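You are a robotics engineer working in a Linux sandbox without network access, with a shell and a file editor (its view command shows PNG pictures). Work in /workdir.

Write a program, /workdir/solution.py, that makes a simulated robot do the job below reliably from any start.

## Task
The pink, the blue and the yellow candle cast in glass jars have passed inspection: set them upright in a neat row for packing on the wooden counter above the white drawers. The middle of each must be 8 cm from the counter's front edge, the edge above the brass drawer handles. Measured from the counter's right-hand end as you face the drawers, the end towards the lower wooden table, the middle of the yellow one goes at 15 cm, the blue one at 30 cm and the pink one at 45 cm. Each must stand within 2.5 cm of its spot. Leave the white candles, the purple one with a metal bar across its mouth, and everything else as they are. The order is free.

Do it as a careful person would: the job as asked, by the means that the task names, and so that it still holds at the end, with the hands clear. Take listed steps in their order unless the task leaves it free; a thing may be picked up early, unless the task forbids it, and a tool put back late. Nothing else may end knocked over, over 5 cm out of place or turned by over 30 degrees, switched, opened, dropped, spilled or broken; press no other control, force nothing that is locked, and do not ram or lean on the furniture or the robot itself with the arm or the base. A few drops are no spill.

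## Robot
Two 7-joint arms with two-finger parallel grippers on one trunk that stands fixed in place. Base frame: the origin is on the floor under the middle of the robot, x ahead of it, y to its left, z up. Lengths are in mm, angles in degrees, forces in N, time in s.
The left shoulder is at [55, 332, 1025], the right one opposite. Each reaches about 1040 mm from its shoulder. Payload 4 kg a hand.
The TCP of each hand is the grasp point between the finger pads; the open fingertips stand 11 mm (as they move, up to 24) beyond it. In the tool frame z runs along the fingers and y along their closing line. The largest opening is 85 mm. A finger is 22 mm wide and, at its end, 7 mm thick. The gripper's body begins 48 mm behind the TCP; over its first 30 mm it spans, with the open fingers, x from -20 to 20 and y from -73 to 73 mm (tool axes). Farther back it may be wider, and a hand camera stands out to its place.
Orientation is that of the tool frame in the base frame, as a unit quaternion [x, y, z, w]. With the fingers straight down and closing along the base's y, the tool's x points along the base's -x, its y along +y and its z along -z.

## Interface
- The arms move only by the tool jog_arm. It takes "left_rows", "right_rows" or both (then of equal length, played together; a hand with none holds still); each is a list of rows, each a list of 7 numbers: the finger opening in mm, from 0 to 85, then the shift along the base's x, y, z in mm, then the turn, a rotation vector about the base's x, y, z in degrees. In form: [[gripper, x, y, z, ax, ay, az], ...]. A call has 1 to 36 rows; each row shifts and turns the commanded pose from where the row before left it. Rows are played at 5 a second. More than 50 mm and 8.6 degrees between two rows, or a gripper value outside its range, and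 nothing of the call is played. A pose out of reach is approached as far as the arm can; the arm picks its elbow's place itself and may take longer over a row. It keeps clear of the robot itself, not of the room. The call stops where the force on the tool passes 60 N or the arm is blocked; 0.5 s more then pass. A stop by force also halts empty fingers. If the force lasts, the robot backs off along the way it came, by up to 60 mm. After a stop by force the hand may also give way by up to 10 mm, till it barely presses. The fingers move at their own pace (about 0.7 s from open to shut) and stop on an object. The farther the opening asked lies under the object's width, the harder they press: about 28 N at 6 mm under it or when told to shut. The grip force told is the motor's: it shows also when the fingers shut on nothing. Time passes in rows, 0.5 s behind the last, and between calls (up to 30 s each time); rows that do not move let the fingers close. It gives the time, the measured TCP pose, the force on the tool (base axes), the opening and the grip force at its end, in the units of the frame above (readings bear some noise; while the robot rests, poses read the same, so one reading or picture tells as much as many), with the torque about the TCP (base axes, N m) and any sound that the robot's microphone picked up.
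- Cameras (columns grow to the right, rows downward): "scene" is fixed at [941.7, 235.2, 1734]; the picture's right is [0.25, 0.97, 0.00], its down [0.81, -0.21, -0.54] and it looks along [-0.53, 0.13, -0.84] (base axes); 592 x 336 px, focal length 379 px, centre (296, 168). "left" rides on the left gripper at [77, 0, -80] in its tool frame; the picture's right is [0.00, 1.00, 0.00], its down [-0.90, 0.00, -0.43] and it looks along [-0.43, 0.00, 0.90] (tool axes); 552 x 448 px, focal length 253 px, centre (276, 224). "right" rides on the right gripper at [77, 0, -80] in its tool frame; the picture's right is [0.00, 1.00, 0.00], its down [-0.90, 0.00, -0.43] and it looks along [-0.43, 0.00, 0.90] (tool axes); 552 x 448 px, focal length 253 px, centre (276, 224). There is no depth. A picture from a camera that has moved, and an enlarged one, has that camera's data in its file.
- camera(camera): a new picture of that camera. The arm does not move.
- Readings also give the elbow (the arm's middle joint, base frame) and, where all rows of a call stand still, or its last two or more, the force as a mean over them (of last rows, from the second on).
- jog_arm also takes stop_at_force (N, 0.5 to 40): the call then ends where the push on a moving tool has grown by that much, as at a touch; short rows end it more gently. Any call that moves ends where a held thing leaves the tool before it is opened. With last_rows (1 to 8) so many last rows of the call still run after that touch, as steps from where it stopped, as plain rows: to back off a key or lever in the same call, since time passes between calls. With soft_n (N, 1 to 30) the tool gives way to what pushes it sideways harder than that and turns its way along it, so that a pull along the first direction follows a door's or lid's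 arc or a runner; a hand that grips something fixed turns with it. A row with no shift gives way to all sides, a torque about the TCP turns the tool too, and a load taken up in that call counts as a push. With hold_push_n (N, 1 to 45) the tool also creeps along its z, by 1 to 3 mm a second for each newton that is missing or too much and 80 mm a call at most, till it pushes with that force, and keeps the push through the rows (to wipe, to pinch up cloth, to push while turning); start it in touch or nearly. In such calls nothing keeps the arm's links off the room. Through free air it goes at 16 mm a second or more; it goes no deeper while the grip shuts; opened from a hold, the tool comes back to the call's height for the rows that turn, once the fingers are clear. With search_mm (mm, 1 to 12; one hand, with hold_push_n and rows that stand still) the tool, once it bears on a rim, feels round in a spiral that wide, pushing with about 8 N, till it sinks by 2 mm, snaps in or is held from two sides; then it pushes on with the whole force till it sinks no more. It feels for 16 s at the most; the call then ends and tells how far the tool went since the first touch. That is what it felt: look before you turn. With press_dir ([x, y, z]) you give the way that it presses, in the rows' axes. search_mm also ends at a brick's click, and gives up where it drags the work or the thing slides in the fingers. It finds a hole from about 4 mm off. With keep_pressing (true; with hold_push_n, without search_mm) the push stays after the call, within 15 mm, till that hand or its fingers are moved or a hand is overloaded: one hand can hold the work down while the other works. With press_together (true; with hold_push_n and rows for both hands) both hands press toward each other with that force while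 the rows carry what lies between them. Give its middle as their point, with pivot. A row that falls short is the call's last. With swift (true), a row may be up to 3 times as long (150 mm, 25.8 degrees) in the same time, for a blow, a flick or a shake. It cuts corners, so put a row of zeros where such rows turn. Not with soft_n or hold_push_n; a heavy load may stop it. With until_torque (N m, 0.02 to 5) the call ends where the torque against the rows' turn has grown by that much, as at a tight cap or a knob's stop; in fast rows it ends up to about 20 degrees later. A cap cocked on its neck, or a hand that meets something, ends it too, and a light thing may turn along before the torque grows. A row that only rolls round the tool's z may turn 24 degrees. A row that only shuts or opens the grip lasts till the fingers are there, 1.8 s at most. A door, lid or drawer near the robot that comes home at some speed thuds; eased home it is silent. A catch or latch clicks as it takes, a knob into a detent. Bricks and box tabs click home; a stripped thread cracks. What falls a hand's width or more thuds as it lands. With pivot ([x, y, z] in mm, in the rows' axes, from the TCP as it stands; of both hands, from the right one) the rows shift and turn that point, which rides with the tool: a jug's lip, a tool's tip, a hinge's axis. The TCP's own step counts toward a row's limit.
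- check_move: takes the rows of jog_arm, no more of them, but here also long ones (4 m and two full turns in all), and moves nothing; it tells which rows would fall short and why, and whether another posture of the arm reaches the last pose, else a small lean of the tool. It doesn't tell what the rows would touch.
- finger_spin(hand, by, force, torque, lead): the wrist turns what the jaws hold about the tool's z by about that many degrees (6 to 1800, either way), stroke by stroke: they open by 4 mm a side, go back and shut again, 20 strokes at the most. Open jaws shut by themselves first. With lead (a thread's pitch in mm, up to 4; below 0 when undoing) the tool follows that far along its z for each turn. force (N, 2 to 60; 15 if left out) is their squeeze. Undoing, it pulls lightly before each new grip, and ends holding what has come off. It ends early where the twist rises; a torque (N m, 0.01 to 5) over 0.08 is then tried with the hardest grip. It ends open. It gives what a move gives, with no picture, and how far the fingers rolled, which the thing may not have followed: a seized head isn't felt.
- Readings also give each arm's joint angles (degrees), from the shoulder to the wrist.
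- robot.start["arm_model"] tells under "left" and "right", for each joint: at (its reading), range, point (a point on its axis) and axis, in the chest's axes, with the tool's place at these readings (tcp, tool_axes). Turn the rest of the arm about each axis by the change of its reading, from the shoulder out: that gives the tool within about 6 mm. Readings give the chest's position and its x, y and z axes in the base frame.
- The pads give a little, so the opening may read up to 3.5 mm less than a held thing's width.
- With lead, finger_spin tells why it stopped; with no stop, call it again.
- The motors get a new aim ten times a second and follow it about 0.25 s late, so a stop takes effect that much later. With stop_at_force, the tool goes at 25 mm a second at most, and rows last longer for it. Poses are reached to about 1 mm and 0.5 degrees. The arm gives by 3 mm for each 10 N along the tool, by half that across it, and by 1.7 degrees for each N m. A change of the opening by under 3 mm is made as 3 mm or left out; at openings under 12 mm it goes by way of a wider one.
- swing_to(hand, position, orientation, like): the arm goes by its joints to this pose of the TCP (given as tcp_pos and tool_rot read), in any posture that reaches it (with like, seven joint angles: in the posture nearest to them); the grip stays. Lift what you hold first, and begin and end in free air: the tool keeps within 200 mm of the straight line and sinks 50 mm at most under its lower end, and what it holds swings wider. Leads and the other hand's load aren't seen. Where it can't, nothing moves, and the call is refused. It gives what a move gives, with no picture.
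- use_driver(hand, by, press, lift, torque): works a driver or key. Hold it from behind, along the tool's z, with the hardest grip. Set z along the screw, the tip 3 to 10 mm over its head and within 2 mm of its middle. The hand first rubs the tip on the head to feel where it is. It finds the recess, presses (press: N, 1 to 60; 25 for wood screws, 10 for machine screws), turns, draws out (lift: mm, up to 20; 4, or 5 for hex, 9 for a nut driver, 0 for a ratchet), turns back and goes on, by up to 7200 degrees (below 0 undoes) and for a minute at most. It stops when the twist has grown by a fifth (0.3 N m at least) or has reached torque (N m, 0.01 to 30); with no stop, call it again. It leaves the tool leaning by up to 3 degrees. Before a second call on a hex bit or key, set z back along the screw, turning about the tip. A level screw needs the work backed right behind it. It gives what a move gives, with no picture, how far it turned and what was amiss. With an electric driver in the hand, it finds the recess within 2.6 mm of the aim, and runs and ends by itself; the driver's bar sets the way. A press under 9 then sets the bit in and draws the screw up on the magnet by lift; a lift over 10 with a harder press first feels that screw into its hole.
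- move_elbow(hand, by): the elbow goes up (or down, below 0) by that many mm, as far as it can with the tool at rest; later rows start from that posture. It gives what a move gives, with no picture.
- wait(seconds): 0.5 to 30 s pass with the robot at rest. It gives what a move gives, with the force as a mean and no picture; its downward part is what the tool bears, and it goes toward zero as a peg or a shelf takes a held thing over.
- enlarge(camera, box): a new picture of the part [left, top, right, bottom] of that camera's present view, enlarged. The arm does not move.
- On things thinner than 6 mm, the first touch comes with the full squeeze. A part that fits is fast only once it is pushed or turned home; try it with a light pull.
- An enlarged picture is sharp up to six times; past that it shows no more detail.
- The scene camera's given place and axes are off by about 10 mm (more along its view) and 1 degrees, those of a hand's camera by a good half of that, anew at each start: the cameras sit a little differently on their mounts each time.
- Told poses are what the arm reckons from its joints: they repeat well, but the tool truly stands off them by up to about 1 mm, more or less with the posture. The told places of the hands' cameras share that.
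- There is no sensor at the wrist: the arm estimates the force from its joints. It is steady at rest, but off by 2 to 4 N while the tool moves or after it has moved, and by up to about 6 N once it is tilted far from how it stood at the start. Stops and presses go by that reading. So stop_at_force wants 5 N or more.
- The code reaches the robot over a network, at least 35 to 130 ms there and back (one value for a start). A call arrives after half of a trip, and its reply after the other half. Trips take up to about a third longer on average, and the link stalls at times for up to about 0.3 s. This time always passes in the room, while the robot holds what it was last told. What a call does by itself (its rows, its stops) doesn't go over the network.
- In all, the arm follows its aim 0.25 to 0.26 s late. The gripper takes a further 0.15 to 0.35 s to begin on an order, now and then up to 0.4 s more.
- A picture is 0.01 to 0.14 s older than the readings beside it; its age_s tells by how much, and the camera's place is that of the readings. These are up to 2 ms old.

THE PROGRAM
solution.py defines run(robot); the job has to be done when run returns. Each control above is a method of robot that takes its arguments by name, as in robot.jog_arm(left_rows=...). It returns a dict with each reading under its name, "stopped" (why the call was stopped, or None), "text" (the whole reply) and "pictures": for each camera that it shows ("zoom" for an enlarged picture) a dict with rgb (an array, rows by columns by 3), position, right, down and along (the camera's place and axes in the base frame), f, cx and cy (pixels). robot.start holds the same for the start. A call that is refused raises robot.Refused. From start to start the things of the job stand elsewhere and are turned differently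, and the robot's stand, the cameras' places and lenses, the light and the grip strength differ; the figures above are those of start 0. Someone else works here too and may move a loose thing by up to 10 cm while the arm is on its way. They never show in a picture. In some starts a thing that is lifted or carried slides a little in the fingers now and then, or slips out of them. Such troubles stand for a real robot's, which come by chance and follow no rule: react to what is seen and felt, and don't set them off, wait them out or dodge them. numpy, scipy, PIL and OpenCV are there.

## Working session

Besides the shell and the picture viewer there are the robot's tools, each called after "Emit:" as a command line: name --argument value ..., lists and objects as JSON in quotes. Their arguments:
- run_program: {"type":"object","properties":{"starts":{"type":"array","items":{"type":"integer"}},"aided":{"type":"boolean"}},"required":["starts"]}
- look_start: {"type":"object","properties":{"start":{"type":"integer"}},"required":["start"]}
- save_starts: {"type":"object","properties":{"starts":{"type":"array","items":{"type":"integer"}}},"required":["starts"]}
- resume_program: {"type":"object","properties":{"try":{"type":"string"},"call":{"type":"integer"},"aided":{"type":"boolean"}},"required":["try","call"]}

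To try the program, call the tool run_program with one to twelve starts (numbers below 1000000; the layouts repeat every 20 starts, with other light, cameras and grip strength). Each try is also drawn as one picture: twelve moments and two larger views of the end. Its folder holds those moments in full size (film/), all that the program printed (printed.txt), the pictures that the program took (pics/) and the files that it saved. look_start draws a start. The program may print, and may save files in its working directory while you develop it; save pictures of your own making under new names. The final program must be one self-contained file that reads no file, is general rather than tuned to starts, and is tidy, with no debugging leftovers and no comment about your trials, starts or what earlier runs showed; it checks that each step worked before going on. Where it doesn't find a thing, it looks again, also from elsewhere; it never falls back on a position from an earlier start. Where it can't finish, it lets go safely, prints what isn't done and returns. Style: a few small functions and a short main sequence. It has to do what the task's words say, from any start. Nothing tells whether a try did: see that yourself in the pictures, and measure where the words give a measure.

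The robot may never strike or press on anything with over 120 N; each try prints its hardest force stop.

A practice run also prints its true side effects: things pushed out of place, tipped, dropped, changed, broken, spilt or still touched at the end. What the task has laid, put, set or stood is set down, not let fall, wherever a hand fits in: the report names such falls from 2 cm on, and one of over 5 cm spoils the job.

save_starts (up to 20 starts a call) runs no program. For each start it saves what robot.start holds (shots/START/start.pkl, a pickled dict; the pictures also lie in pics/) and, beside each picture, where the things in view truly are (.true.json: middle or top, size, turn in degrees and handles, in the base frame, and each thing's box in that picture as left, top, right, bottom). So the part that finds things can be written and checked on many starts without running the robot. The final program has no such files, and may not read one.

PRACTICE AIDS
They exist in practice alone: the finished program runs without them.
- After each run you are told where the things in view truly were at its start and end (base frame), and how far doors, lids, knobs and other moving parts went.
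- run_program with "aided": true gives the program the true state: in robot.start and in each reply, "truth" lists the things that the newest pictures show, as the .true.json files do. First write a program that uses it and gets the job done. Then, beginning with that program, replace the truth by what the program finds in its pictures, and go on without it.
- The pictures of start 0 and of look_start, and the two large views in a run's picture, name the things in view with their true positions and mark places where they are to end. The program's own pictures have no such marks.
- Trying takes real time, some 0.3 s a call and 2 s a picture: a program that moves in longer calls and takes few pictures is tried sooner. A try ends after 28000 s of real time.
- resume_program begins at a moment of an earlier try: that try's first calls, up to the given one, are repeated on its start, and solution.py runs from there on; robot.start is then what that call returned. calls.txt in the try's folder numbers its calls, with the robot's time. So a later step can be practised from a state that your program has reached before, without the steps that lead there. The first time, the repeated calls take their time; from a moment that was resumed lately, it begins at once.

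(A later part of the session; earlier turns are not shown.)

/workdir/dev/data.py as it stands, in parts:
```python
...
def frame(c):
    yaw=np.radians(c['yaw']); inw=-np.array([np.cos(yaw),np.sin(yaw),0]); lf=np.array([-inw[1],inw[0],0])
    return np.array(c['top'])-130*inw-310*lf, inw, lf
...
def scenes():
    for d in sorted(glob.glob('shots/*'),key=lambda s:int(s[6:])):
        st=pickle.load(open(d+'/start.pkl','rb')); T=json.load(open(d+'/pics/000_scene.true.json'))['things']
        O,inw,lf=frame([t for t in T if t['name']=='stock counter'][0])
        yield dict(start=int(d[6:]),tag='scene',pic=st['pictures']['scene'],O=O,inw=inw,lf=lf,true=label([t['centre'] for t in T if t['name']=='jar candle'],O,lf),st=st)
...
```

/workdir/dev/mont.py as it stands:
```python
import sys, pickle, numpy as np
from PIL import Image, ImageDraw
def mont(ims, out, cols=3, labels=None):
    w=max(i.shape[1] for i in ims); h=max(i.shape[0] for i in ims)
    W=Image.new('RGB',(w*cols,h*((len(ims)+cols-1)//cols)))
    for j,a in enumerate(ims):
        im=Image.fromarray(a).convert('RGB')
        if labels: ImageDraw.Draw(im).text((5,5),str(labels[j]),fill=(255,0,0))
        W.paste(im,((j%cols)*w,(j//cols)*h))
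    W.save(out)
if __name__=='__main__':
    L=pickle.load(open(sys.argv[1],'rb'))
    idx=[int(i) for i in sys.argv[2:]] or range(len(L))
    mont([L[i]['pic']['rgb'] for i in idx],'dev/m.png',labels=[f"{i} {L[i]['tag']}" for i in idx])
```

View /workdir/dev/m.png

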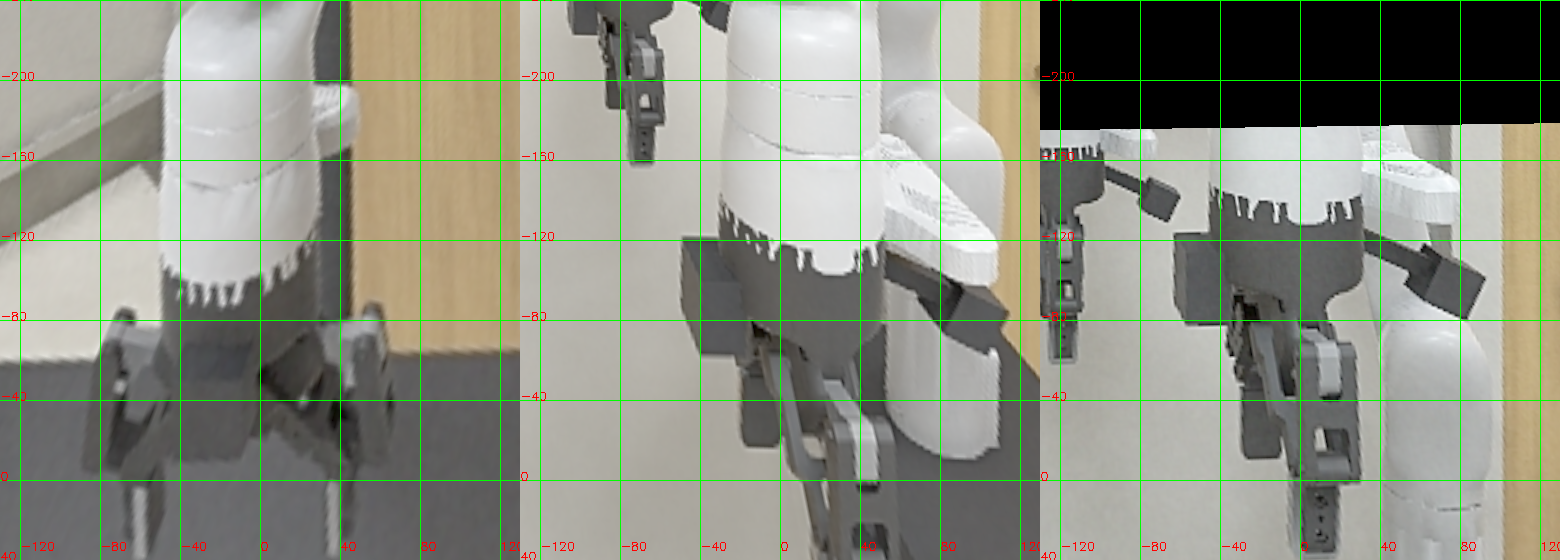

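```bash
cd /workdir; cp solution.py dev/explore.py; cat > solution.py <<'EOF'
"""Sets the yellow, blue and pink jar candles in a row along the counter's front edge.

Lengths are in mm, angles in degrees, points in the base frame. A jar's place is the middle of its rim.
"""
from itertools import permutations, product

import cv2
import numpy as np
from numpy.linalg import norm
from scipy.optimize import least_squares
from scipy.spatial.transform import Rotation

# The job: how far each candle goes from the counter's right-hand end, and all from its front edge.
FROM_END = {"yellow": 150, "blue": 300, "pink": 450}
FROM_FRONT, TOLERANCE = 80, 12

# The things. A tint is (log red/green, log green/blue), less that of the counter's wood.
COUNTER_HEIGHT, SLAB = 895, 20
JAR_HEIGHT, JAR_RADIUS, RIM_RADIUS, WAX_DEPTH = 88, 40, 38, 20
WAX_TINTS = {"yellow": ((-0.09, 0.06), 0.08), "blue": ((-0.48, -0.5), 0.2), "pink": ((0.06, -0.45), 0.16)}
GREY_TINT = (-0.22, -0.45)

# The hand, in tool axes. Its outline is a set of balls (x, y, z, radius).
CAMERA, WRIST, REACH = (77, 0, -80), (0, 0, -310), (290, 705)
OUTLINE = np.array([(0, 46, 0, 13), (0, -46, 0, 13), (0, 54, -35, 18), (0, -54, -35, 18),
                    (0, 54, -70, 22), (0, -54, -70, 22), (-38, 0, -103, 27)])
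OPEN, SQUEEZE = 85, 68

# Heights of the grasp point over a jar's rim, and of a carried jar over the counter.
GRASP, CLOSE, HOVER = -18, 26, 100
LOW, HIGH = 20, 135

UP = np.array([0.0, 0.0, 1.0])


class Setback(Exception):
    """A step did not work."""


def unit(heading):
    angle = np.radians(heading)
    return np.stack([np.cos(angle), np.sin(angle), 0 * angle], -1)


def apart(a, b):
    """Level distance."""
    return norm((a - b)[..., :2], axis=-1)


def attitude(heading, tilt):
    """Fingers leaning forward from straight down, closing level, with the camera on top."""
    return Rotation.from_euler("ZYX", [heading, -tilt, 180], degrees=True)


class Counter:
    """The counter's front right corner and the heading from its front to its back."""

    def __init__(self, corner, heading):
        self.corner, self.heading = np.array([*corner[:2], COUNTER_HEIGHT]), heading
        self.back, self.left = unit(heading), unit(heading + 90)

    def at(self, back, left, up=0):
        return self.corner + np.multiply.outer(back, self.back) + np.multiply.outer(left, self.left) + up * UP

    def locate(self, point):
        return (point - self.corner) @ self.back, (point - self.corner) @ self.left

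    def spot(self, name):
        return self.at(FROM_FRONT, FROM_END[name], JAR_HEIGHT)


# ---------------------------------------------------------------- seeing

def project(pic, points):
    rays = points - pic["position"]
    scale = pic["f"] / np.maximum(rays @ pic["along"], 1e-3)
    return pic["cx"] + scale * (rays @ pic["right"]), pic["cy"] + scale * (rays @ pic["down"])


def sample(pic, image, points):
    """The image's values at a grid of points in space; NaN outside the picture."""
    cols, rows = (np.float32(np.clip(pixels - 0.5, -9, 9999)) for pixels in project(pic, points))
    return cv2.remap(np.float32(image), cols, rows, cv2.INTER_LINEAR, borderValue=np.nan)


def tint(pic):
    """Colour relative to the wood in the picture, which takes out brightness and colour cast."""
    logs = np.log(cv2.GaussianBlur(np.float32(pic["rgb"]), (0, 0), 0.6) + 3)
    ratios = logs[..., :2] - logs[..., 1:]
    wood = ratios[(ratios[..., 0] > 0.02) & (ratios[..., 1] > 0.22) & (logs[..., 1] > 4.2)]
    if len(wood) < 500:
        raise Setback("no wood in view")
    return ratios - np.median(wood[wood[:, 1] >= np.median(wood[:, 1]) - 0.03], axis=0)


def find_edge(pic, origin, headings, span, window, step, shortest):
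    """The best straight edge at which wood begins, going from origin along one of the headings.

    span is its extent to the left of that way and window the distances tried.
    Returns the edge's right-hand end and the heading, or None.
    """
    wood = tint(pic)[..., 1] > -0.2
    along, across = np.arange(*span, 5.0), np.arange(*window, step)
    best, found = 0, None
    for heading in headings:
        strip = origin + along[:, None, None] * unit(heading + 90) + across[:, None] * unit(heading)
        values = sample(pic, wood, strip)
        rise = values[:, 4:] - values[:, :-4]
        score = np.convolve(np.nansum(rise - 0.3, axis=0), [0.15, 0.2, 0.3, 0.2, 0.15], "same")
        i = score.argmax()
        sharp = np.flatnonzero(rise[:, i] > 0.5)
        if score[i] > best and 5 * len(sharp) >= shortest:
            best, found = score[i], (strip[sharp[2], i + 2], heading)
    return found


def find_jars(pic, counter):
    """The candles in view, each as a grey ring of glass over a disc of its wax."""
    step = 1.5
    grid = counter.at(*np.mgrid[-40:520:step, -40:660:step], JAR_HEIGHT)
    tints = tint(pic)
    colour = sample(pic, np.minimum(norm(tints - GREY_TINT, axis=-1), 0.45), grid)
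    radius = step * np.hypot(*np.mgrid[-32:33, -32:33])
    inner, rim, outer = (np.exp(-((radius - RIM_RADIUS - off) / 1.5) ** 2) for off in (-4, 0, 4))
    ring = cv2.filter2D(np.nan_to_num(colour, nan=0.3), -1, ((inner + outer) / 2 - rim) / rim.sum())
    disc = (radius < 30) / np.sum(radius < 30)
    jars = {}
    for name, (wax, spread) in WAX_TINTS.items():
        alike = sample(pic, norm(cv2.blur(tints, (3, 3)) - wax, axis=-1) < spread, grid - WAX_DEPTH * UP)
        score = ring * cv2.filter2D(np.nan_to_num(alike), -1, disc)
        if score.max() > 0.05:
            jars[name] = grid.reshape(-1, 3)[score.argmax()]
    return jars


def fit_rim(pic, middle):
    """A jar's exact place from close by; the rim's size gives its height. None if no rim is there."""
    colour = norm(tint(pic) - GREY_TINT, axis=-1)
    spokes = unit(np.arange(0, 360, 4.0))
    for slack in (9, 3, 3):
        radii = RIM_RADIUS + np.arange(-slack - 3, slack + 3.1, 0.25)
        polar = cv2.GaussianBlur(sample(pic, colour, middle + radii[:, None] * spokes[:, None]), (7, 1), 0)
        inner, rim, outer = polar[:, :-24], polar[:, 12:-12], polar[:, 24:]
        dip = np.nan_to_num(np.minimum(inner, outer) + (inner + outer) / 2 - 2 * rim)
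        seen = dip.max(axis=1) > 0.08
        if seen.sum() < 20:
            return None
        ways, lengths = spokes[seen, :2], radii[12:-12][dip.argmax(axis=1)][seen]
        fit = least_squares(lambda p: ways @ p[:2] + p[2] - lengths, [0, 0, RIM_RADIUS], loss="cauchy", f_scale=0.7)
        x, y, radius = fit.x
        middle = pic["position"] + (middle + [x, y, 0] - pic["position"]) * RIM_RADIUS / radius
    return middle if np.sum(abs(fit.fun) < 1) >= 30 else None


def find_fingertips(image):
    """The innermost column and the top row of the left finger, then of the right one, as dark shapes."""
    zoom, top, bottom = 4, 225, 345
    band = cv2.resize(np.float32(image[top:bottom]), None, fx=zoom, fy=zoom, interpolation=cv2.INTER_CUBIC)
    band = cv2.GaussianBlur(band, (0, 0), 2)
    labels = cv2.connectedComponents(np.uint8(band < 0.7 * np.percentile(band, 60)))[1]
    middle, found = labels.shape[1] // 2, []
    for first, innermost in ((middle - 170 * zoom, np.max), (middle + 50 * zoom, np.min)):
        part = labels[:, first:first + 120 * zoom]
        rows, cols = np.nonzero(part == np.bincount(part[-1], part[-1] > 0).argmax())
        found += [(first + innermost(cols) + 0.5) / zoom, top + rows.min() / zoom]
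    return np.array(found)


def remount(pic, mount):
    """The picture with its camera shifted along its own axes and rolled about its view."""
    axes = np.array([pic["right"], pic["down"], pic["along"]])
    right, down = Rotation.from_rotvec(mount[3] * axes[2], degrees=True).apply(axes[:2])
    return {**pic, "position": pic["position"] + mount[:3] @ axes, "right": right, "down": down}


# ---------------------------------------------------------------- the arm

class Arm:
    def __init__(self, robot, hand):
        self.robot, self.hand, self.reading = robot, hand, robot.start
        self.model = robot.start["arm_model"][hand]
        self.shoulder = np.add(self.model["point"][1], robot.start["chest position"])
        self.opening, self.mount = OPEN, None

    @property
    def position(self):
        return np.array(self.reading[f"{self.hand}_tcp_pos"])

    @property
    def rotation(self):
        return Rotation.from_quat(self.reading[f"{self.hand}_tool_rot"])

    @property
    def width(self):
        return self.reading[f"{self.hand}_gripper_width"]

    def bearing(self, point):
        x, y, _ = point - self.shoulder
        return np.degrees(np.arctan2(y, x))

    def reaches(self, position, rotation):
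        return REACH[0] < norm(position + rotation.apply(WRIST) - self.shoulder) < REACH[1]

    def jog(self, rows, **guard):
        for first in range(0, len(rows), 36):
            self.reading = self.robot.jog_arm(**{f"{self.hand}_rows": rows[first:first + 36]}, **guard)
            print("   ", self.hand, self.reading["t"], self.position, self.width, self.reading[f"{self.hand}_grip_force"], self.reading[f"{self.hand}_ft_force"], self.reading[f"{self.hand}_elbow"], self.reading["stopped"] or "")  # DEV
            if self.reading["stopped"]:
                raise Setback(f"the {self.hand} arm stopped: {self.reading['stopped']}")

    def move(self, *poses, speed=200, **guard):
        """Goes straight from one (position, rotation) to the next."""
        rows = []
        for (start, before), (end, after) in zip([(self.position, self.rotation), *poses], poses):
            step = np.r_[end - start, (after * before.inv()).as_rotvec(degrees=True)]
            count = int(max(norm(step[:3]) * 5 / speed, norm(step[3:]) / 8)) + 1
            rows += [[self.opening, *(step / count).tolist()]] * count
        self.jog(rows, **guard)

    def move_to_height(self, height, **how):
        self.move((np.r_[self.position[:2], height], self.rotation), **how)

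    def grip(self, opening):
        self.opening = opening
        self.jog([[opening, 0, 0, 0, 0, 0, 0]] * 3)

    def picture(self):
        pic = self.robot.camera(camera=self.hand)["pictures"][self.hand]
        return pic if self.mount is None else remount(pic, self.mount)

    def look_from(self, point):
        """A picture downward from this point, with the hand leaning no more than its reach needs."""
        for tilt in (22, 30, 38, 46):
            rotation = attitude(self.bearing(point), tilt)
            position = point - rotation.apply(CAMERA)
            if self.reaches(position, rotation):
                break
        self.move((position, rotation))
        return self.picture()

    def rest(self, counter, heading):
        """Draws the hand back in front of its shoulder, away from the wall beside the counter."""
        place = np.r_[(0.8 * self.shoulder + 260 * counter.back)[:2], COUNTER_HEIGHT + 285]
        self.move((place, attitude(heading, 0)))

    def wake(self, counter):
        """Turns the camera to the front, the way round that the wrist allows."""
        side = np.sign(self.model["at"][6] * self.model["axis"][6][2])
        self.rest(counter, 90 * side)
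        self.rest(counter, counter.heading)


def calibrate(arm, counter):
    """Finds how the hand camera really sits from where it sees the fingertips against the counter."""
    pics = []
    for back, left in ((200, 280), (200, 160), (130, 340), (130, 100)):
        pics.append(arm.look_from(counter.at(back, left, 330)))
        if len(pics) < 2:
            continue
        seen = find_fingertips(np.max([pic["rgb"][..., 0] for pic in pics], axis=0))
        corners = [(x, side * (arm.width / 2 + out), 10) for side in (-1, 1) for x, out in ((-8.5, 0), (9.5, 4))]

        def misfit(mount):
            cols, rows = project(remount(pics[-1], mount), arm.position + arm.rotation.apply(corners))
            return [cols[0], rows[1], cols[2], rows[3]] - seen

        mount = least_squares(misfit, np.zeros(4)).x
        print("    mount", mount.round(1))  # DEV
        if np.all(abs(mount) < [20, 20, 35, 1.5]):
            arm.mount = mount
            return
    raise Setback(f"the {arm.hand} camera does not show its fingertips")


# ---------------------------------------------------------------- finding the counter and the candles

def sight_counter(robot):
    """The counter, roughly, from the front edge that the scene camera shows."""
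    for _ in range(3):
        pic = robot.camera(camera="scene")["pictures"]["scene"]
        edge = find_edge(pic, COUNTER_HEIGHT * UP, np.arange(-90, 90, 1.5), (-600, 600), (250, 950), 5.0, 250)
        if edge:
            return Counter(*edge)
    raise Setback("the counter is not in view")


def measure_counter(arm, rough):
    """The counter, exactly. Its end shows against the table only from beyond it, where the gap is seen."""
    turns = np.arange(-4, 4.1, 0.25)
    for left in (-70, -220, 100):
        pic = arm.look_from(rough.at(150, left, 340))
        end = find_edge(pic, rough.at(0, left, -SLAB), rough.heading + 90 + turns, (-450, 0), (-10, 280), 1.0, 200)
        if end:
            break
    else:
        raise Setback("the counter's right-hand end was not found")
    left = rough.locate(end[0])[1]
    for back, middle in ((20, 280), (60, 380), (60, 180)):
        pic = arm.look_from(rough.at(back, left + middle, 400))
        front = find_edge(pic, rough.at(0, left), rough.heading + turns, (20, 600), (-80, 80), 1.0, 250)
        if front:
            edge = Counter(*front)
            return Counter(edge.at(0, edge.locate(end[0])[1]), edge.heading)
    raise Setback("the counter's front edge was not found")


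def survey(arm, counter):
    """The places of the candles, from as many views as it takes to see them all."""
    jars = {}
    for view in ((10, 280, 400), (10, 110, 400), (170, 280, 370), (10, 430, 400), (170, 110, 370), (170, 430, 340)):
        jars.update(find_jars(arm.look_from(counter.at(*view)), counter))
        if len(jars) == len(FROM_END):
            break
    print("    jars", {n: np.round(counter.locate(p)).tolist() for n, p in jars.items()})  # DEV
    return jars


def misplaced(counter, jars):
    return [name for name, place in jars.items() if apart(place, counter.spot(name)) > TOLERANCE]


# ---------------------------------------------------------------- planning

def plan_route(counter, start, goal, others):
    """(cost, corners, lift) for carrying a jar: low and round the other jars if there is room, else over them."""
    if any(apart(goal, other) < 2 * JAR_RADIUS + 12 for other in others):
        return np.inf, None, None
    (back, first), (_, last) = counter.locate(start), counter.locate(goal)
    best = 3000, [start, goal], HIGH
    for lane, lead, tail in product(np.arange(55, max(back, FROM_FRONT) + 20, 15), *[(0, 0.2, 0.45)] * 2):
        turns = first + lead * (last - first), last - tail * (last - first)
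        corners = [start, *(counter.at(lane, turn, JAR_HEIGHT) for turn in turns), goal]
        track = np.concatenate([np.linspace(a, b, int(apart(a, b) / 5) + 2) for a, b in zip(corners, corners[1:])])
        cost = apart(track[1:], track[:-1]).sum()
        for other in others:
            gap = apart(track, other) - 2 * JAR_RADIUS
            cost += np.inf if gap.min() < min(15, gap[0] - 1) else np.sum(np.maximum(40 - gap, 0) ** 2) / 20
        if cost < best[0]:
            best = cost, corners, LOW
    return best


def plan_next(counter, jars):
    """The name, corners and lift of the first move in the easiest order."""
    best = np.inf, None
    for order in permutations(misplaced(counter, jars)):
        places, routes = dict(jars), []
        for name in order:
            start = places.pop(name)
            routes.append(plan_route(counter, start, counter.spot(name), list(places.values())))
            places[name] = counter.spot(name)
        cost = sum(route[0] for route in routes)
        if cost < best[0]:
            best = cost, (order[0], *routes[0][1:])
    if best[1] is None:
        raise Setback("the candles stand on each other's spots")
    return best[1]


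def plan_stance(arm, place, tilt, others):
    """(cost, rotation) for holding a jar at this place: within reach and with the hand clear of other jars."""
    best, position = (np.inf, None), place + GRASP * UP
    for swing in range(-60, 61, 10):
        rotation = attitude(arm.bearing(place) + swing, tilt)
        if not (arm.reaches(position, rotation) and arm.reaches(place + 60 * UP, rotation)):
            continue
        balls, cost = position + rotation.apply(OUTLINE[:, :3]), abs(swing) / 5
        for other in others:
            beside, above = np.maximum([apart(balls, other) - JAR_RADIUS, balls[:, 2] - other[2]], 0)
            cost += max(20 - np.min(np.hypot(beside, above) - OUTLINE[:, 3]), 0) ** 2 / 4
        if cost < best[0]:
            best = cost, rotation
    return best


def plan_hold(arms, corners, others):
    """The arm and its rotations at both ends of a move. The first arm is preferred; the tilt stays the same."""
    best = np.inf, None
    for arm, tilt in product(arms, range(20, 56, 5)):
        ends = [plan_stance(arm, place, tilt, others) for place in (corners[0], corners[-1])]
        cost = ends[0][0] + ends[1][0] + abs(tilt - 30) / 2 + 30 * (arm is not arms[0])
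        if cost < best[0]:
            best = cost, (arm, ends[0][1], ends[1][1])
    if best[1] is None:
        raise Setback("a candle is out of reach")
    return best[1]


# ---------------------------------------------------------------- moving a candle

def close_in(arm, counter, jars, name, rotation):
    """Brings the open hand exactly over a jar, making sure on the way that no jar has been moved."""
    place = jars[name]
    for height in (HOVER, CLOSE, CLOSE, CLOSE, CLOSE):
        arm.move((place + height * UP, rotation))
        pic = arm.picture()
        seen = find_jars(pic, counter)
        if name not in seen or any(apart(seen[other], jars.get(other, seen[other])) > 20 for other in seen):
            raise Setback("a candle is no longer where it was")
        place = fit_rim(pic, seen[name])
        if place is None:
            raise Setback(f"the {name} jar's rim is not clear")
        print("    rim", place.round(1))  # DEV
        if height == CLOSE and apart(place, arm.position) < 2:
            return place
    raise Setback(f"the hand does not settle over the {name} jar")


def held_jar(arm):
    """The place of the jar between the fingers."""
    place = fit_rim(arm.picture(), arm.position - GRASP * UP)
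    print("    held", None if place is None else (place - arm.position).round(1))  # DEV
    if place is None or apart(place, arm.position) > 15:
        raise Setback("the jar is not between the fingers")
    return place


def pick_up(arm, place, rotation, lift):
    arm.move((place + GRASP * UP, rotation), speed=25, stop_at_force=8)
    held_jar(arm)
    arm.grip(SQUEEZE)
    if abs(arm.width - 2 * JAR_RADIUS + 4) > 5:
        raise Setback("the fingers did not close on the jar")
    arm.move_to_height(arm.position[2] + lift, speed=40)
    held_jar(arm)


def carry(arm, corners, rotation):
    """Follows the corners at the present height, turning evenly on the way, and centres the jar on the last."""
    height, start = arm.position[2], arm.rotation
    turn = (rotation * start.inv()).as_rotvec()
    done = np.cumsum([apart(a, b) for a, b in zip(corners, corners[1:])])
    arm.move(*((np.r_[corner[:2], height], Rotation.from_rotvec(turn * way / done[-1]) * start)
               for corner, way in zip(corners[1:], done)), speed=80)
    arm.move((arm.position + (corners[-1] - held_jar(arm)) * [1, 1, 0], rotation), speed=40)


def set_down(arm, lowest):
    """Lowers the jar until the counter bears it."""
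    try:
        arm.move_to_height(lowest - 4, speed=12, stop_at_force=6)
    except Setback:
        pass


def let_go(arm):
    """Opens the fingers and leaves straight upward."""
    arm.grip(OPEN)
    arm.move_to_height(max(arm.position[2], COUNTER_HEIGHT + JAR_HEIGHT + HOVER), speed=80)


def move_next(arms, counter, jars):
    """Moves one candle to its spot. The arm that did it is first in arms afterwards."""
    name, corners, lift = plan_next(counter, jars)
    arm, taking, leaving = plan_hold(arms, corners, [jars[other] for other in jars if other != name])
    print(f"moving the {name} candle with the {arm.hand} hand")
    print("   ", taking.as_euler("ZYX", True).round(), leaving.as_euler("ZYX", True).round(), lift, [np.round(counter.locate(c)).tolist() for c in corners])  # DEV
    if arm is not arms[0]:
        arms[0].rest(counter, counter.heading)
        arms.reverse()
    if arm.mount is None:
        calibrate(arm, counter)
    try:
        place = close_in(arm, counter, jars, name, taking)
        try:
            pick_up(arm, place, taking, lift)
            carry(arm, [place, *corners[1:]], leaving)
        finally:
            if arm.opening != OPEN:
                set_down(arm, place[2] + GRASP)
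    finally:
        let_go(arm)


def run(robot):
    arms = [Arm(robot, "right"), Arm(robot, "left")]
    undone = list(FROM_END)
    try:
        counter = sight_counter(robot)
        arms.sort(key=lambda arm: apart(arm.shoulder, counter.at(150, 230)))
        for arm in reversed(arms):
            arm.wake(counter)
        calibrate(arms[0], counter)
        print("    rough", counter.corner.round(), counter.heading)  # DEV
        counter = measure_counter(arms[0], counter)
        print("    counter", counter.corner.round(1), counter.heading)  # DEV
        for _ in range(10):
            jars = survey(arms[0], counter)
            undone = [name for name in FROM_END if name not in jars] + misplaced(counter, jars)
            if not misplaced(counter, jars):
                break
            try:
                move_next(arms, counter, jars)
            except Setback as setback:
                print(f"{setback}; looking again")
        arms[0].rest(counter, counter.heading)
    except (Setback, robot.Refused) as problem:
        print(f"giving up: {problem}")
    print(f"not done: {', '.join(undone)}" if undone else "all three candles stand on their spots")
EOF
python3 - <<'EOF'
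import sys; sys.path[:0]=['/workdir/dev','/workdir']
from data import *
import solution as S
np.set_printoptions(precision=1,suppress=True,linewidth=170)
print(S.attitude(20,30).as_matrix().round(2))
res=[]
for e in scenes():
    class R:
        def camera(s,camera): return {'pictures':{'scene':e['pic']}}
    c=S.sight_counter(R()); az=np.degrees(np.arctan2(e['inw'][1],e['inw'][0]))
    res.append([e['start'],c.heading-az,(c.corner-e['O'])@e['inw'],(c.corner-e['O'])@e['lf']])
res=np.array(res); print(res.min(0),res.max(0),res.mean(0),res.std(0)); print(res[abs(res[:,3])>40])
EOF
```

```text
[[ 0.8  0.3  0.5]
 [ 0.3 -0.9  0.2]
 [ 0.5  0.  -0.9]]
[   0.    -3.  -128.7 -300. ] [139.  84.  30. 663.] [82.8  1.2 -0.2  7.9] [52.8 10.8 19.8 95.1]
[[  11.    -3.    -6.5   56.2]
 [ 104.    -0.    15.  -300. ]
 [ 111.     1.5    4.4  -60.6]
 [ 118.     0.    10.   -45. ]
 [ 139.    84.  -128.7  663. ]]
```

```bash
cd /workdir; python3 - <<'EOF'
import sys; sys.path[:0]=['/workdir/dev','/workdir']
from data import *
from mont import mont
import solution as S
ims=[];ms=[]
for e in scenes():
    if e['start'] in (139,104,111):
        ims.append(e['pic']['rgb']); t=S.tint(e['pic']); ms.append(np.uint8(np.clip(255+t[...,1]*500,0,255)*(1-.5*(t[...,1]<-.2))))
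mont(ims+ms,'dev/m.png',3)
EOF
```

```text
(no output)
```

View /workdir/dev/m.png

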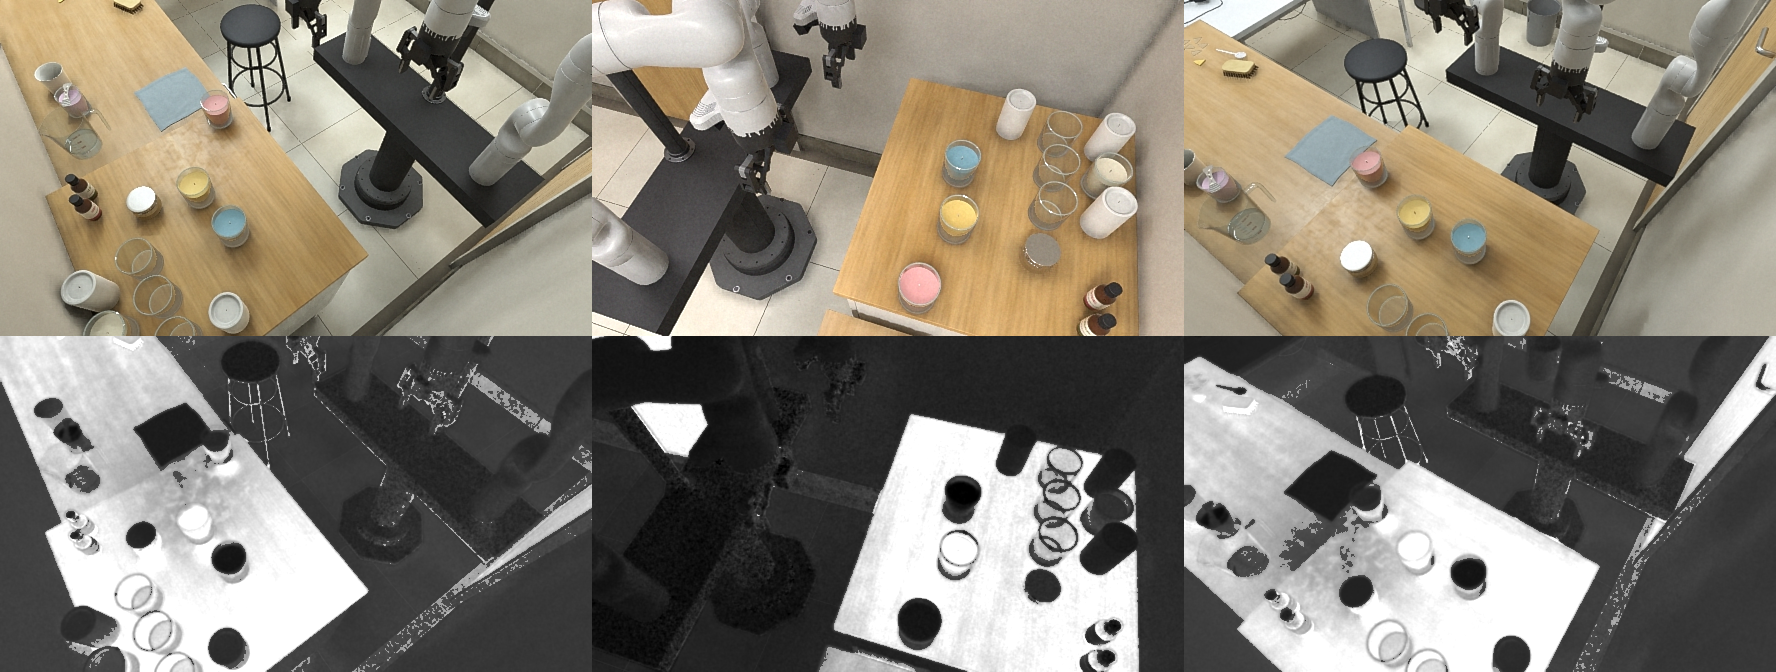

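```bash
cd /workdir; python3 - <<'EOF'
s=open('solution.py').read()
s=s.replace('''def find_jars(pic, counter):
    """The candles in view, each as a grey ring of glass over a disc of its wax."""
    step = 1.5
    grid = counter.at(*np.mgrid[-40:520:step, -40:660:step], JAR_HEIGHT)
''','''def find_jars(pic, counter, depth=520, length=660, least=0.05):
    """The candles on that much of the counter, each as a grey ring of glass over a disc of its wax."""
    step = 1.5
    grid = counter.at(*np.mgrid[-40:depth:step, -40:length:step], JAR_HEIGHT)
''').replace("if score.max() > 0.05:","if score.max() > least:").replace("tint(pic)[..., 1] > -0.2\n","tint(pic)[..., 1] > -0.24\n")
open('solution.py','w').write(s)
EOF
cat > dev/t4.py <<'EOF'
import sys,inspect; sys.path[:0]=['/workdir/dev','/workdir']
from data import *
import solution as S
np.set_printoptions(precision=3,suppress=True,linewidth=170)
src=inspect.getsource(S.find_jars).replace("if score.max() > least:","if 1:").replace("grid.reshape(-1, 3)[score.argmax()]","(score,grid)").replace('find_jars','scores')
exec(src,S.__dict__)
A=[]
for e in scenes():
    out=S.scores(e['pic'],S.Counter([100,-900],0),1100,1800); row=[]
    for k,(sc,g) in out.items():
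        d=np.linalg.norm(g[...,:2]-e['true'][k][:2],axis=-1)
        row+=[sc[d<60].max(),sc[d>100].max()]
    A.append(row); c=e['pic']['position']-e['O']
    if min(row[::2])<.035 or max(row[1::2])>.02 or c@e['lf']>-100: print(e['start'],np.array(row),round(c@e['inw']),round(c@e['lf']),round(c[2]))
A=np.array(A); print(A.min(0),np.median(A,0),A.max(0))
EOF
time python3 dev/t4.py
```

```text
2 [0.019 0.001 0.067 0.    0.118 0.   ] 376 -319 604
5 [0.023 0.    0.101 0.    0.118 0.001] 61 -196 820
8 [0.003 0.008 0.078 0.    0.008 0.   ] 276 -168 792
16 [0.034 0.003 0.048 0.001 0.054 0.003] 445 -601 804
104 [0.014 0.001 0.065 0.    0.014 0.01 ] 299 702 832
114 [0.021 0.    0.047 0.    0.064 0.002] 238 -657 770
125 [0.026 0.001 0.046 0.002 0.062 0.004] 49 -348 669
128 [0.034 0.    0.049 0.    0.069 0.002] -91 -353 678
133 [0.027 0.    0.046 0.    0.083 0.   ] 85 -391 648
139 [0.027 0.    0.069 0.    0.017 0.011] 465 577 811
[0.003 0.    0.046 0.    0.008 0.   ] [0.068 0.    0.074 0.    0.119 0.001] [0.124 0.014 0.109 0.006 0.15  0.011]
real	0m45.877s
user	0m44.890s
sys	0m1.976s
```

```bash
cd /workdir; python3 - <<'EOF'
s=open('solution.py').read()
a=s.index('def calibrate(arm, counter):'); b=s.index('        if len(pics) < 2:')
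s=s[:a]+'''def calibrate(arm, counter, left):
    """Finds how the hand camera really sits from where it sees the fingertips against the counter."""
    pics = []
    for back, aside in ((180, 0), (180, -80), (120, -40), (220, -40)):
        pics.append(arm.look_from(counter.at(back, left + aside, 320)))
'''+s[b:]
a=s.index('def sight_counter(robot):'); b=s.index('    left = rough.locate(end[0])[1]')
s=s[:a]+'''def sight_counter(robot, arms):
    """The counter's front edge, roughly, with its "corner" in front of the rightmost candle in view."""
    for _ in range(3):
        for camera in ("scene", "left", "right"):
            pic = robot.camera(camera=camera)["pictures"][camera]
            jars = list(find_jars(pic, Counter((100, -900), 0), 1100, 1800, least=0.025).values())
            if not jars:
                continue
            x, y, _ = np.mean(jars, axis=0)
            headings = np.degrees(np.arctan2(y, x)) + np.arange(-45, 46, 1.5)
            front = find_edge(pic, np.array([x, y, COUNTER_HEIGHT]), headings, (-400, 400), (-420, 0), 5.0, 250)
            if front:
                return front.from_point(min(jars, key=lambda jar: jar @ front.left))
        for arm in arms:
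            arm.move((arm.position * [0.9, 1, 1] + 50 * UP, arm.rotation))
    raise Setback("the counter with the candles is not in view")


def measure_counter(arm, rough):
    """The counter, exactly. Its end shows against the table only from beyond it, where the gap is seen."""
    turns = np.arange(-4, 4.1, 0.25)
    for left in range(-140, -600, -130):
        pic = arm.look_from(rough.at(150, left, 340))
        end = find_edge(pic, rough.at(0, left, -SLAB), rough.heading + 90 + turns, (-450, 0), (0, 220), 1.0, 200)
        if end:
            break
    else:
        raise Setback("the counter's right-hand end was not found")
    rough = rough.from_point(end.corner)
    for view in ((10, 280, 400), (60, 380, 400), (60, 180, 400)):
        pic = arm.look_from(rough.at(*view))
        front = find_edge(pic, rough.corner, rough.heading + turns, (20, 600), (-80, 80), 1.0, 250)
        if front:
            return front.from_point(end.corner)
    raise Setback("the counter's front edge was not found")


'''+s[s.index('def survey('):]
s=s.replace('''    def spot(self, name):''','''    def from_point(self, point):
        """The same front edge, with the corner put in front of this point."""
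        return Counter(self.at(0, self.locate(point)[1]), self.heading)

    def spot(self, name):''')
s=s.replace('''    Returns the edge's right-hand end and the heading, or None.''','''    The edge comes as a Counter that has it for its front; None if there is none.''')
s=s.replace('''        sharp = np.flatnonzero(rise[:, i] > 0.5)
        if score[i] > best and 5 * len(sharp) >= shortest:
            best, found = score[i], (strip[sharp[2], i + 2], heading)
''','''        if score[i] > best and 5 * np.sum(rise[:, i] > 0.5) >= shortest:
            best, found = score[i], Counter(origin + across[i + 2] * unit(heading), heading)
''')
s=s.replace("        calibrate(arm, counter)\n","        calibrate(arm, counter, counter.locate(corners[0])[1])\n")
s=s.replace("calibrate(arms[0], counter)","calibrate(arms[0], counter, 0)").replace("sight_counter(robot)\n        arms.sort(key=lambda arm: apart(arm.shoulder, counter.at(150, 230)))","sight_counter(robot, arms)\n        arms.sort(key=lambda arm: apart(arm.shoulder, counter.at(0, 0)))")
open('solution.py','w').write(s)
EOF
cat > dev/t5.py <<'EOF'
import sys; sys.path[:0]=['/workdir/dev','/workdir']
from data import *
import solution as S
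np.set_printoptions(precision=1,suppress=True,linewidth=170)
res=[]
for e in scenes():
    class R:
        def camera(s,camera): return {'pictures':{camera:e['st']['pictures'][camera]}}
    c=S.sight_counter(R(),[]); az=np.degrees(np.arctan2(e['inw'][1],e['inw'][0]))
    res.append([e['start'],c.heading-az,(c.corner-e['O'])@e['inw'],(c.corner-e['O'])@e['lf'],S.apart(np.array([55,332,0]),c.corner)-S.apart(np.array([55,-332,0]),c.corner)])
res=np.array(res); print(res.min(0),res.max(0),res.mean(0),res.std(0)); print(res[(abs(res[:,3])>150)|(res[:,4]<80)])
EOF
time python3 dev/t5.py
```

```text
[   0.    -3.2  -25.3   14.3 -511.4] [139.    2.3  31.2 402.1 647.5] [ 82.8  -0.1   1.3  77.8 181.4] [ 52.8   0.8  11.   67.9 193.3]
[[   0.     2.3    9.5   41.4 -208.2]
 [   8.    -0.1  -11.9  402.1 -511.4]
 [ 100.     0.7   11.3   48.1 -214.3]
 [ 104.    -0.2   10.5  376.9  -88.6]
 [ 108.    -0.3    3.7  122.7 -272.9]
 [ 120.     0.5   17.9   40.2 -210.8]
 [ 128.     0.8   -7.4  131.3 -276.1]
 [ 139.     0.4    0.7  245.3   49.6]]
real	0m39.670s
user	0m38.197s
sys	0m2.424s
```

```bash
cd /workdir; sed -i 's/apart(arm.shoulder, counter.at(0, 0))/apart(arm.shoulder, counter.at(0, -150))/' solution.py
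```

```text
(no output)
```

Emit:
run_program --starts '[1]'

```text
start 1: the program ran to its end; ended at 270 s after 204 calls; force stops 0; side effects: none; picture: runs/008_start1/film.png
truly, at the start (base frame, mm): jar candle middle [810.0, -48.0, 939.0], turned 180.0 degrees; stock counter top [730.0, 70.0, 895.0], turned 180.0 degrees; jar candle middle [790.0, 92.0, 939.0], turned 180.0 degrees; jar candle middle [817.0, -194.0, 939.0], turned -104.0 degrees
truly, at the end (base frame, mm): jar candle middle [810.0, -48.0, 939.0], turned 180.0 degrees; stock counter top [730.0, 70.0, 895.0], turned 180.0 degrees; jar candle middle [790.0, 91.0, 939.0], turned -179.0 degrees; jar candle middle [817.0, -194.0, 939.0], turned -104.0 degrees
truly, parts that move: top stock drawers stock drawer slides from 0 (shut) to 475 (open) mm: 0 at the start, 0 to 0 on the way, 0 at the end; second stock drawers stock drawer slides from 0 (shut) to 475 (open) mm: 0 at the start, 0 to 0 on the way, 0 at the end
   right 235.4 [ 786.8   98.3 1028. ] 85.2 0.1 [-2.1, -2.1, -0.2] [330.0, -130.1, 1278.0] 
    rim [ 786.6   98.1 1002.1]
    right 238.1 [786.8  98.8 997.7] 85.2 0.2 [-1.6, -1.6, 1.3] [329.0, -125.0, 1276.0] stopped in row 9 (right hand): the force on the tool changed by as much as was asked; the commanded pose now lies on the row's line, as far along as the tool got
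    right 239.2 [787.   98.3 998.1] 85.2 0.6 [-1.3, -2.0, 1.0] [330.9, -127.0, 1275.1] 
    right 241.8 [ 786.2   97.8 1083.1] 85.2 0.1 [-3.2, -0.1, -1.0] [335.1, -134.0, 1276.0] 
the right arm stopped: stopped in row 9 (right hand): the force on the tool changed by as much as was asked; the commanded pose now lies on the row's line, as far along as the tool got; looking again
    right 243.7 [ 574.2   25.8 1191.5] 85.2 0.1 [-0.6, -0.4, -0.5] [228.9, -209.8, 1391.1] 
    right 245.5 [ 570.7 -136.2 1192.8] 85.2 0.0 [-1.1, -0.6, 0.4] [171.1, -281.0, 1428.1] 
    right 248.4 [ 772.5   51.4 1153.7] 85.2 0.1 [-2.4, -1.5, -0.3] [296.2, -195.2, 1345.9] 
    right 251.2 [ 600.5  192.1 1183.8] 85.2 0.1 [-0.6, -1.5, 0.1] [244.1, -154.1, 1360.1] 
    right 253.8 [ 744.6 -128.2 1157.3] 85.2 0.1 [-1.2, -0.2, -0.3] [298.9, -252.0, 1362.1] 
    right 256.6 [ 770.8  202.5 1123.5] 85.2 0.0 [-1.0, -2.1, 0.1] [366.9, -106.9, 1207.2] 
    jars {'blue': [185.0, 320.0], 'yellow': [221.0, 195.0]}
moving the blue candle with the right hand
    [ 20. -40. 180.] [ 33. -40. 180.] 20 [[185.0, 320.0], [130.0, 311.0], [130.0, 309.0], [80.0, 300.0]]
    right 258.5 [ 783.4   89.5 1083.9] 85.2 0.1 [-2.4, -2.0, 0.4] [326.0, -139.1, 1290.0] 
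    rim [ 786.5   96.7 1001.5]
    right 259.8 [ 787.2   96.7 1026.6] 85.2 0.0 [-2.6, -2.3, -0.8] [329.0, -128.8, 1278.0] 
    rim [ 786.1   98.1 1003.1]
    right 262.6 [786.2  98.  997.7] 85.2 0.2 [-2.0, -2.1, 0.3] [327.9, -123.9, 1275.0] stopped in row 9 (right hand): the force on the tool changed by as much as was asked; the commanded pose now lies on the row's line, as far along as the tool got
    right 263.8 [786.2  97.9 997.9] 85.2 0.1 [-1.9, -1.8, 0.2] [327.9, -123.9, 1275.0] 
    right 265.7 [ 786.    97.3 1081.9] 85.2 0.0 [-2.4, -1.0, -0.9] [333.0, -131.8, 1276.8] 
the right arm stopped: stopped in row 9 (right hand): the force on the tool changed by as much as was asked; the commanded pose now lies on the row's line, as far along as the tool got; looking again
    right 269.6 [ 310.1 -267.5 1180. ] 85.2 0.0 [0.0, 0.0, -0.4] [15.8, -365.8, 1441.9] 
not done: pink, blue, yellow
```

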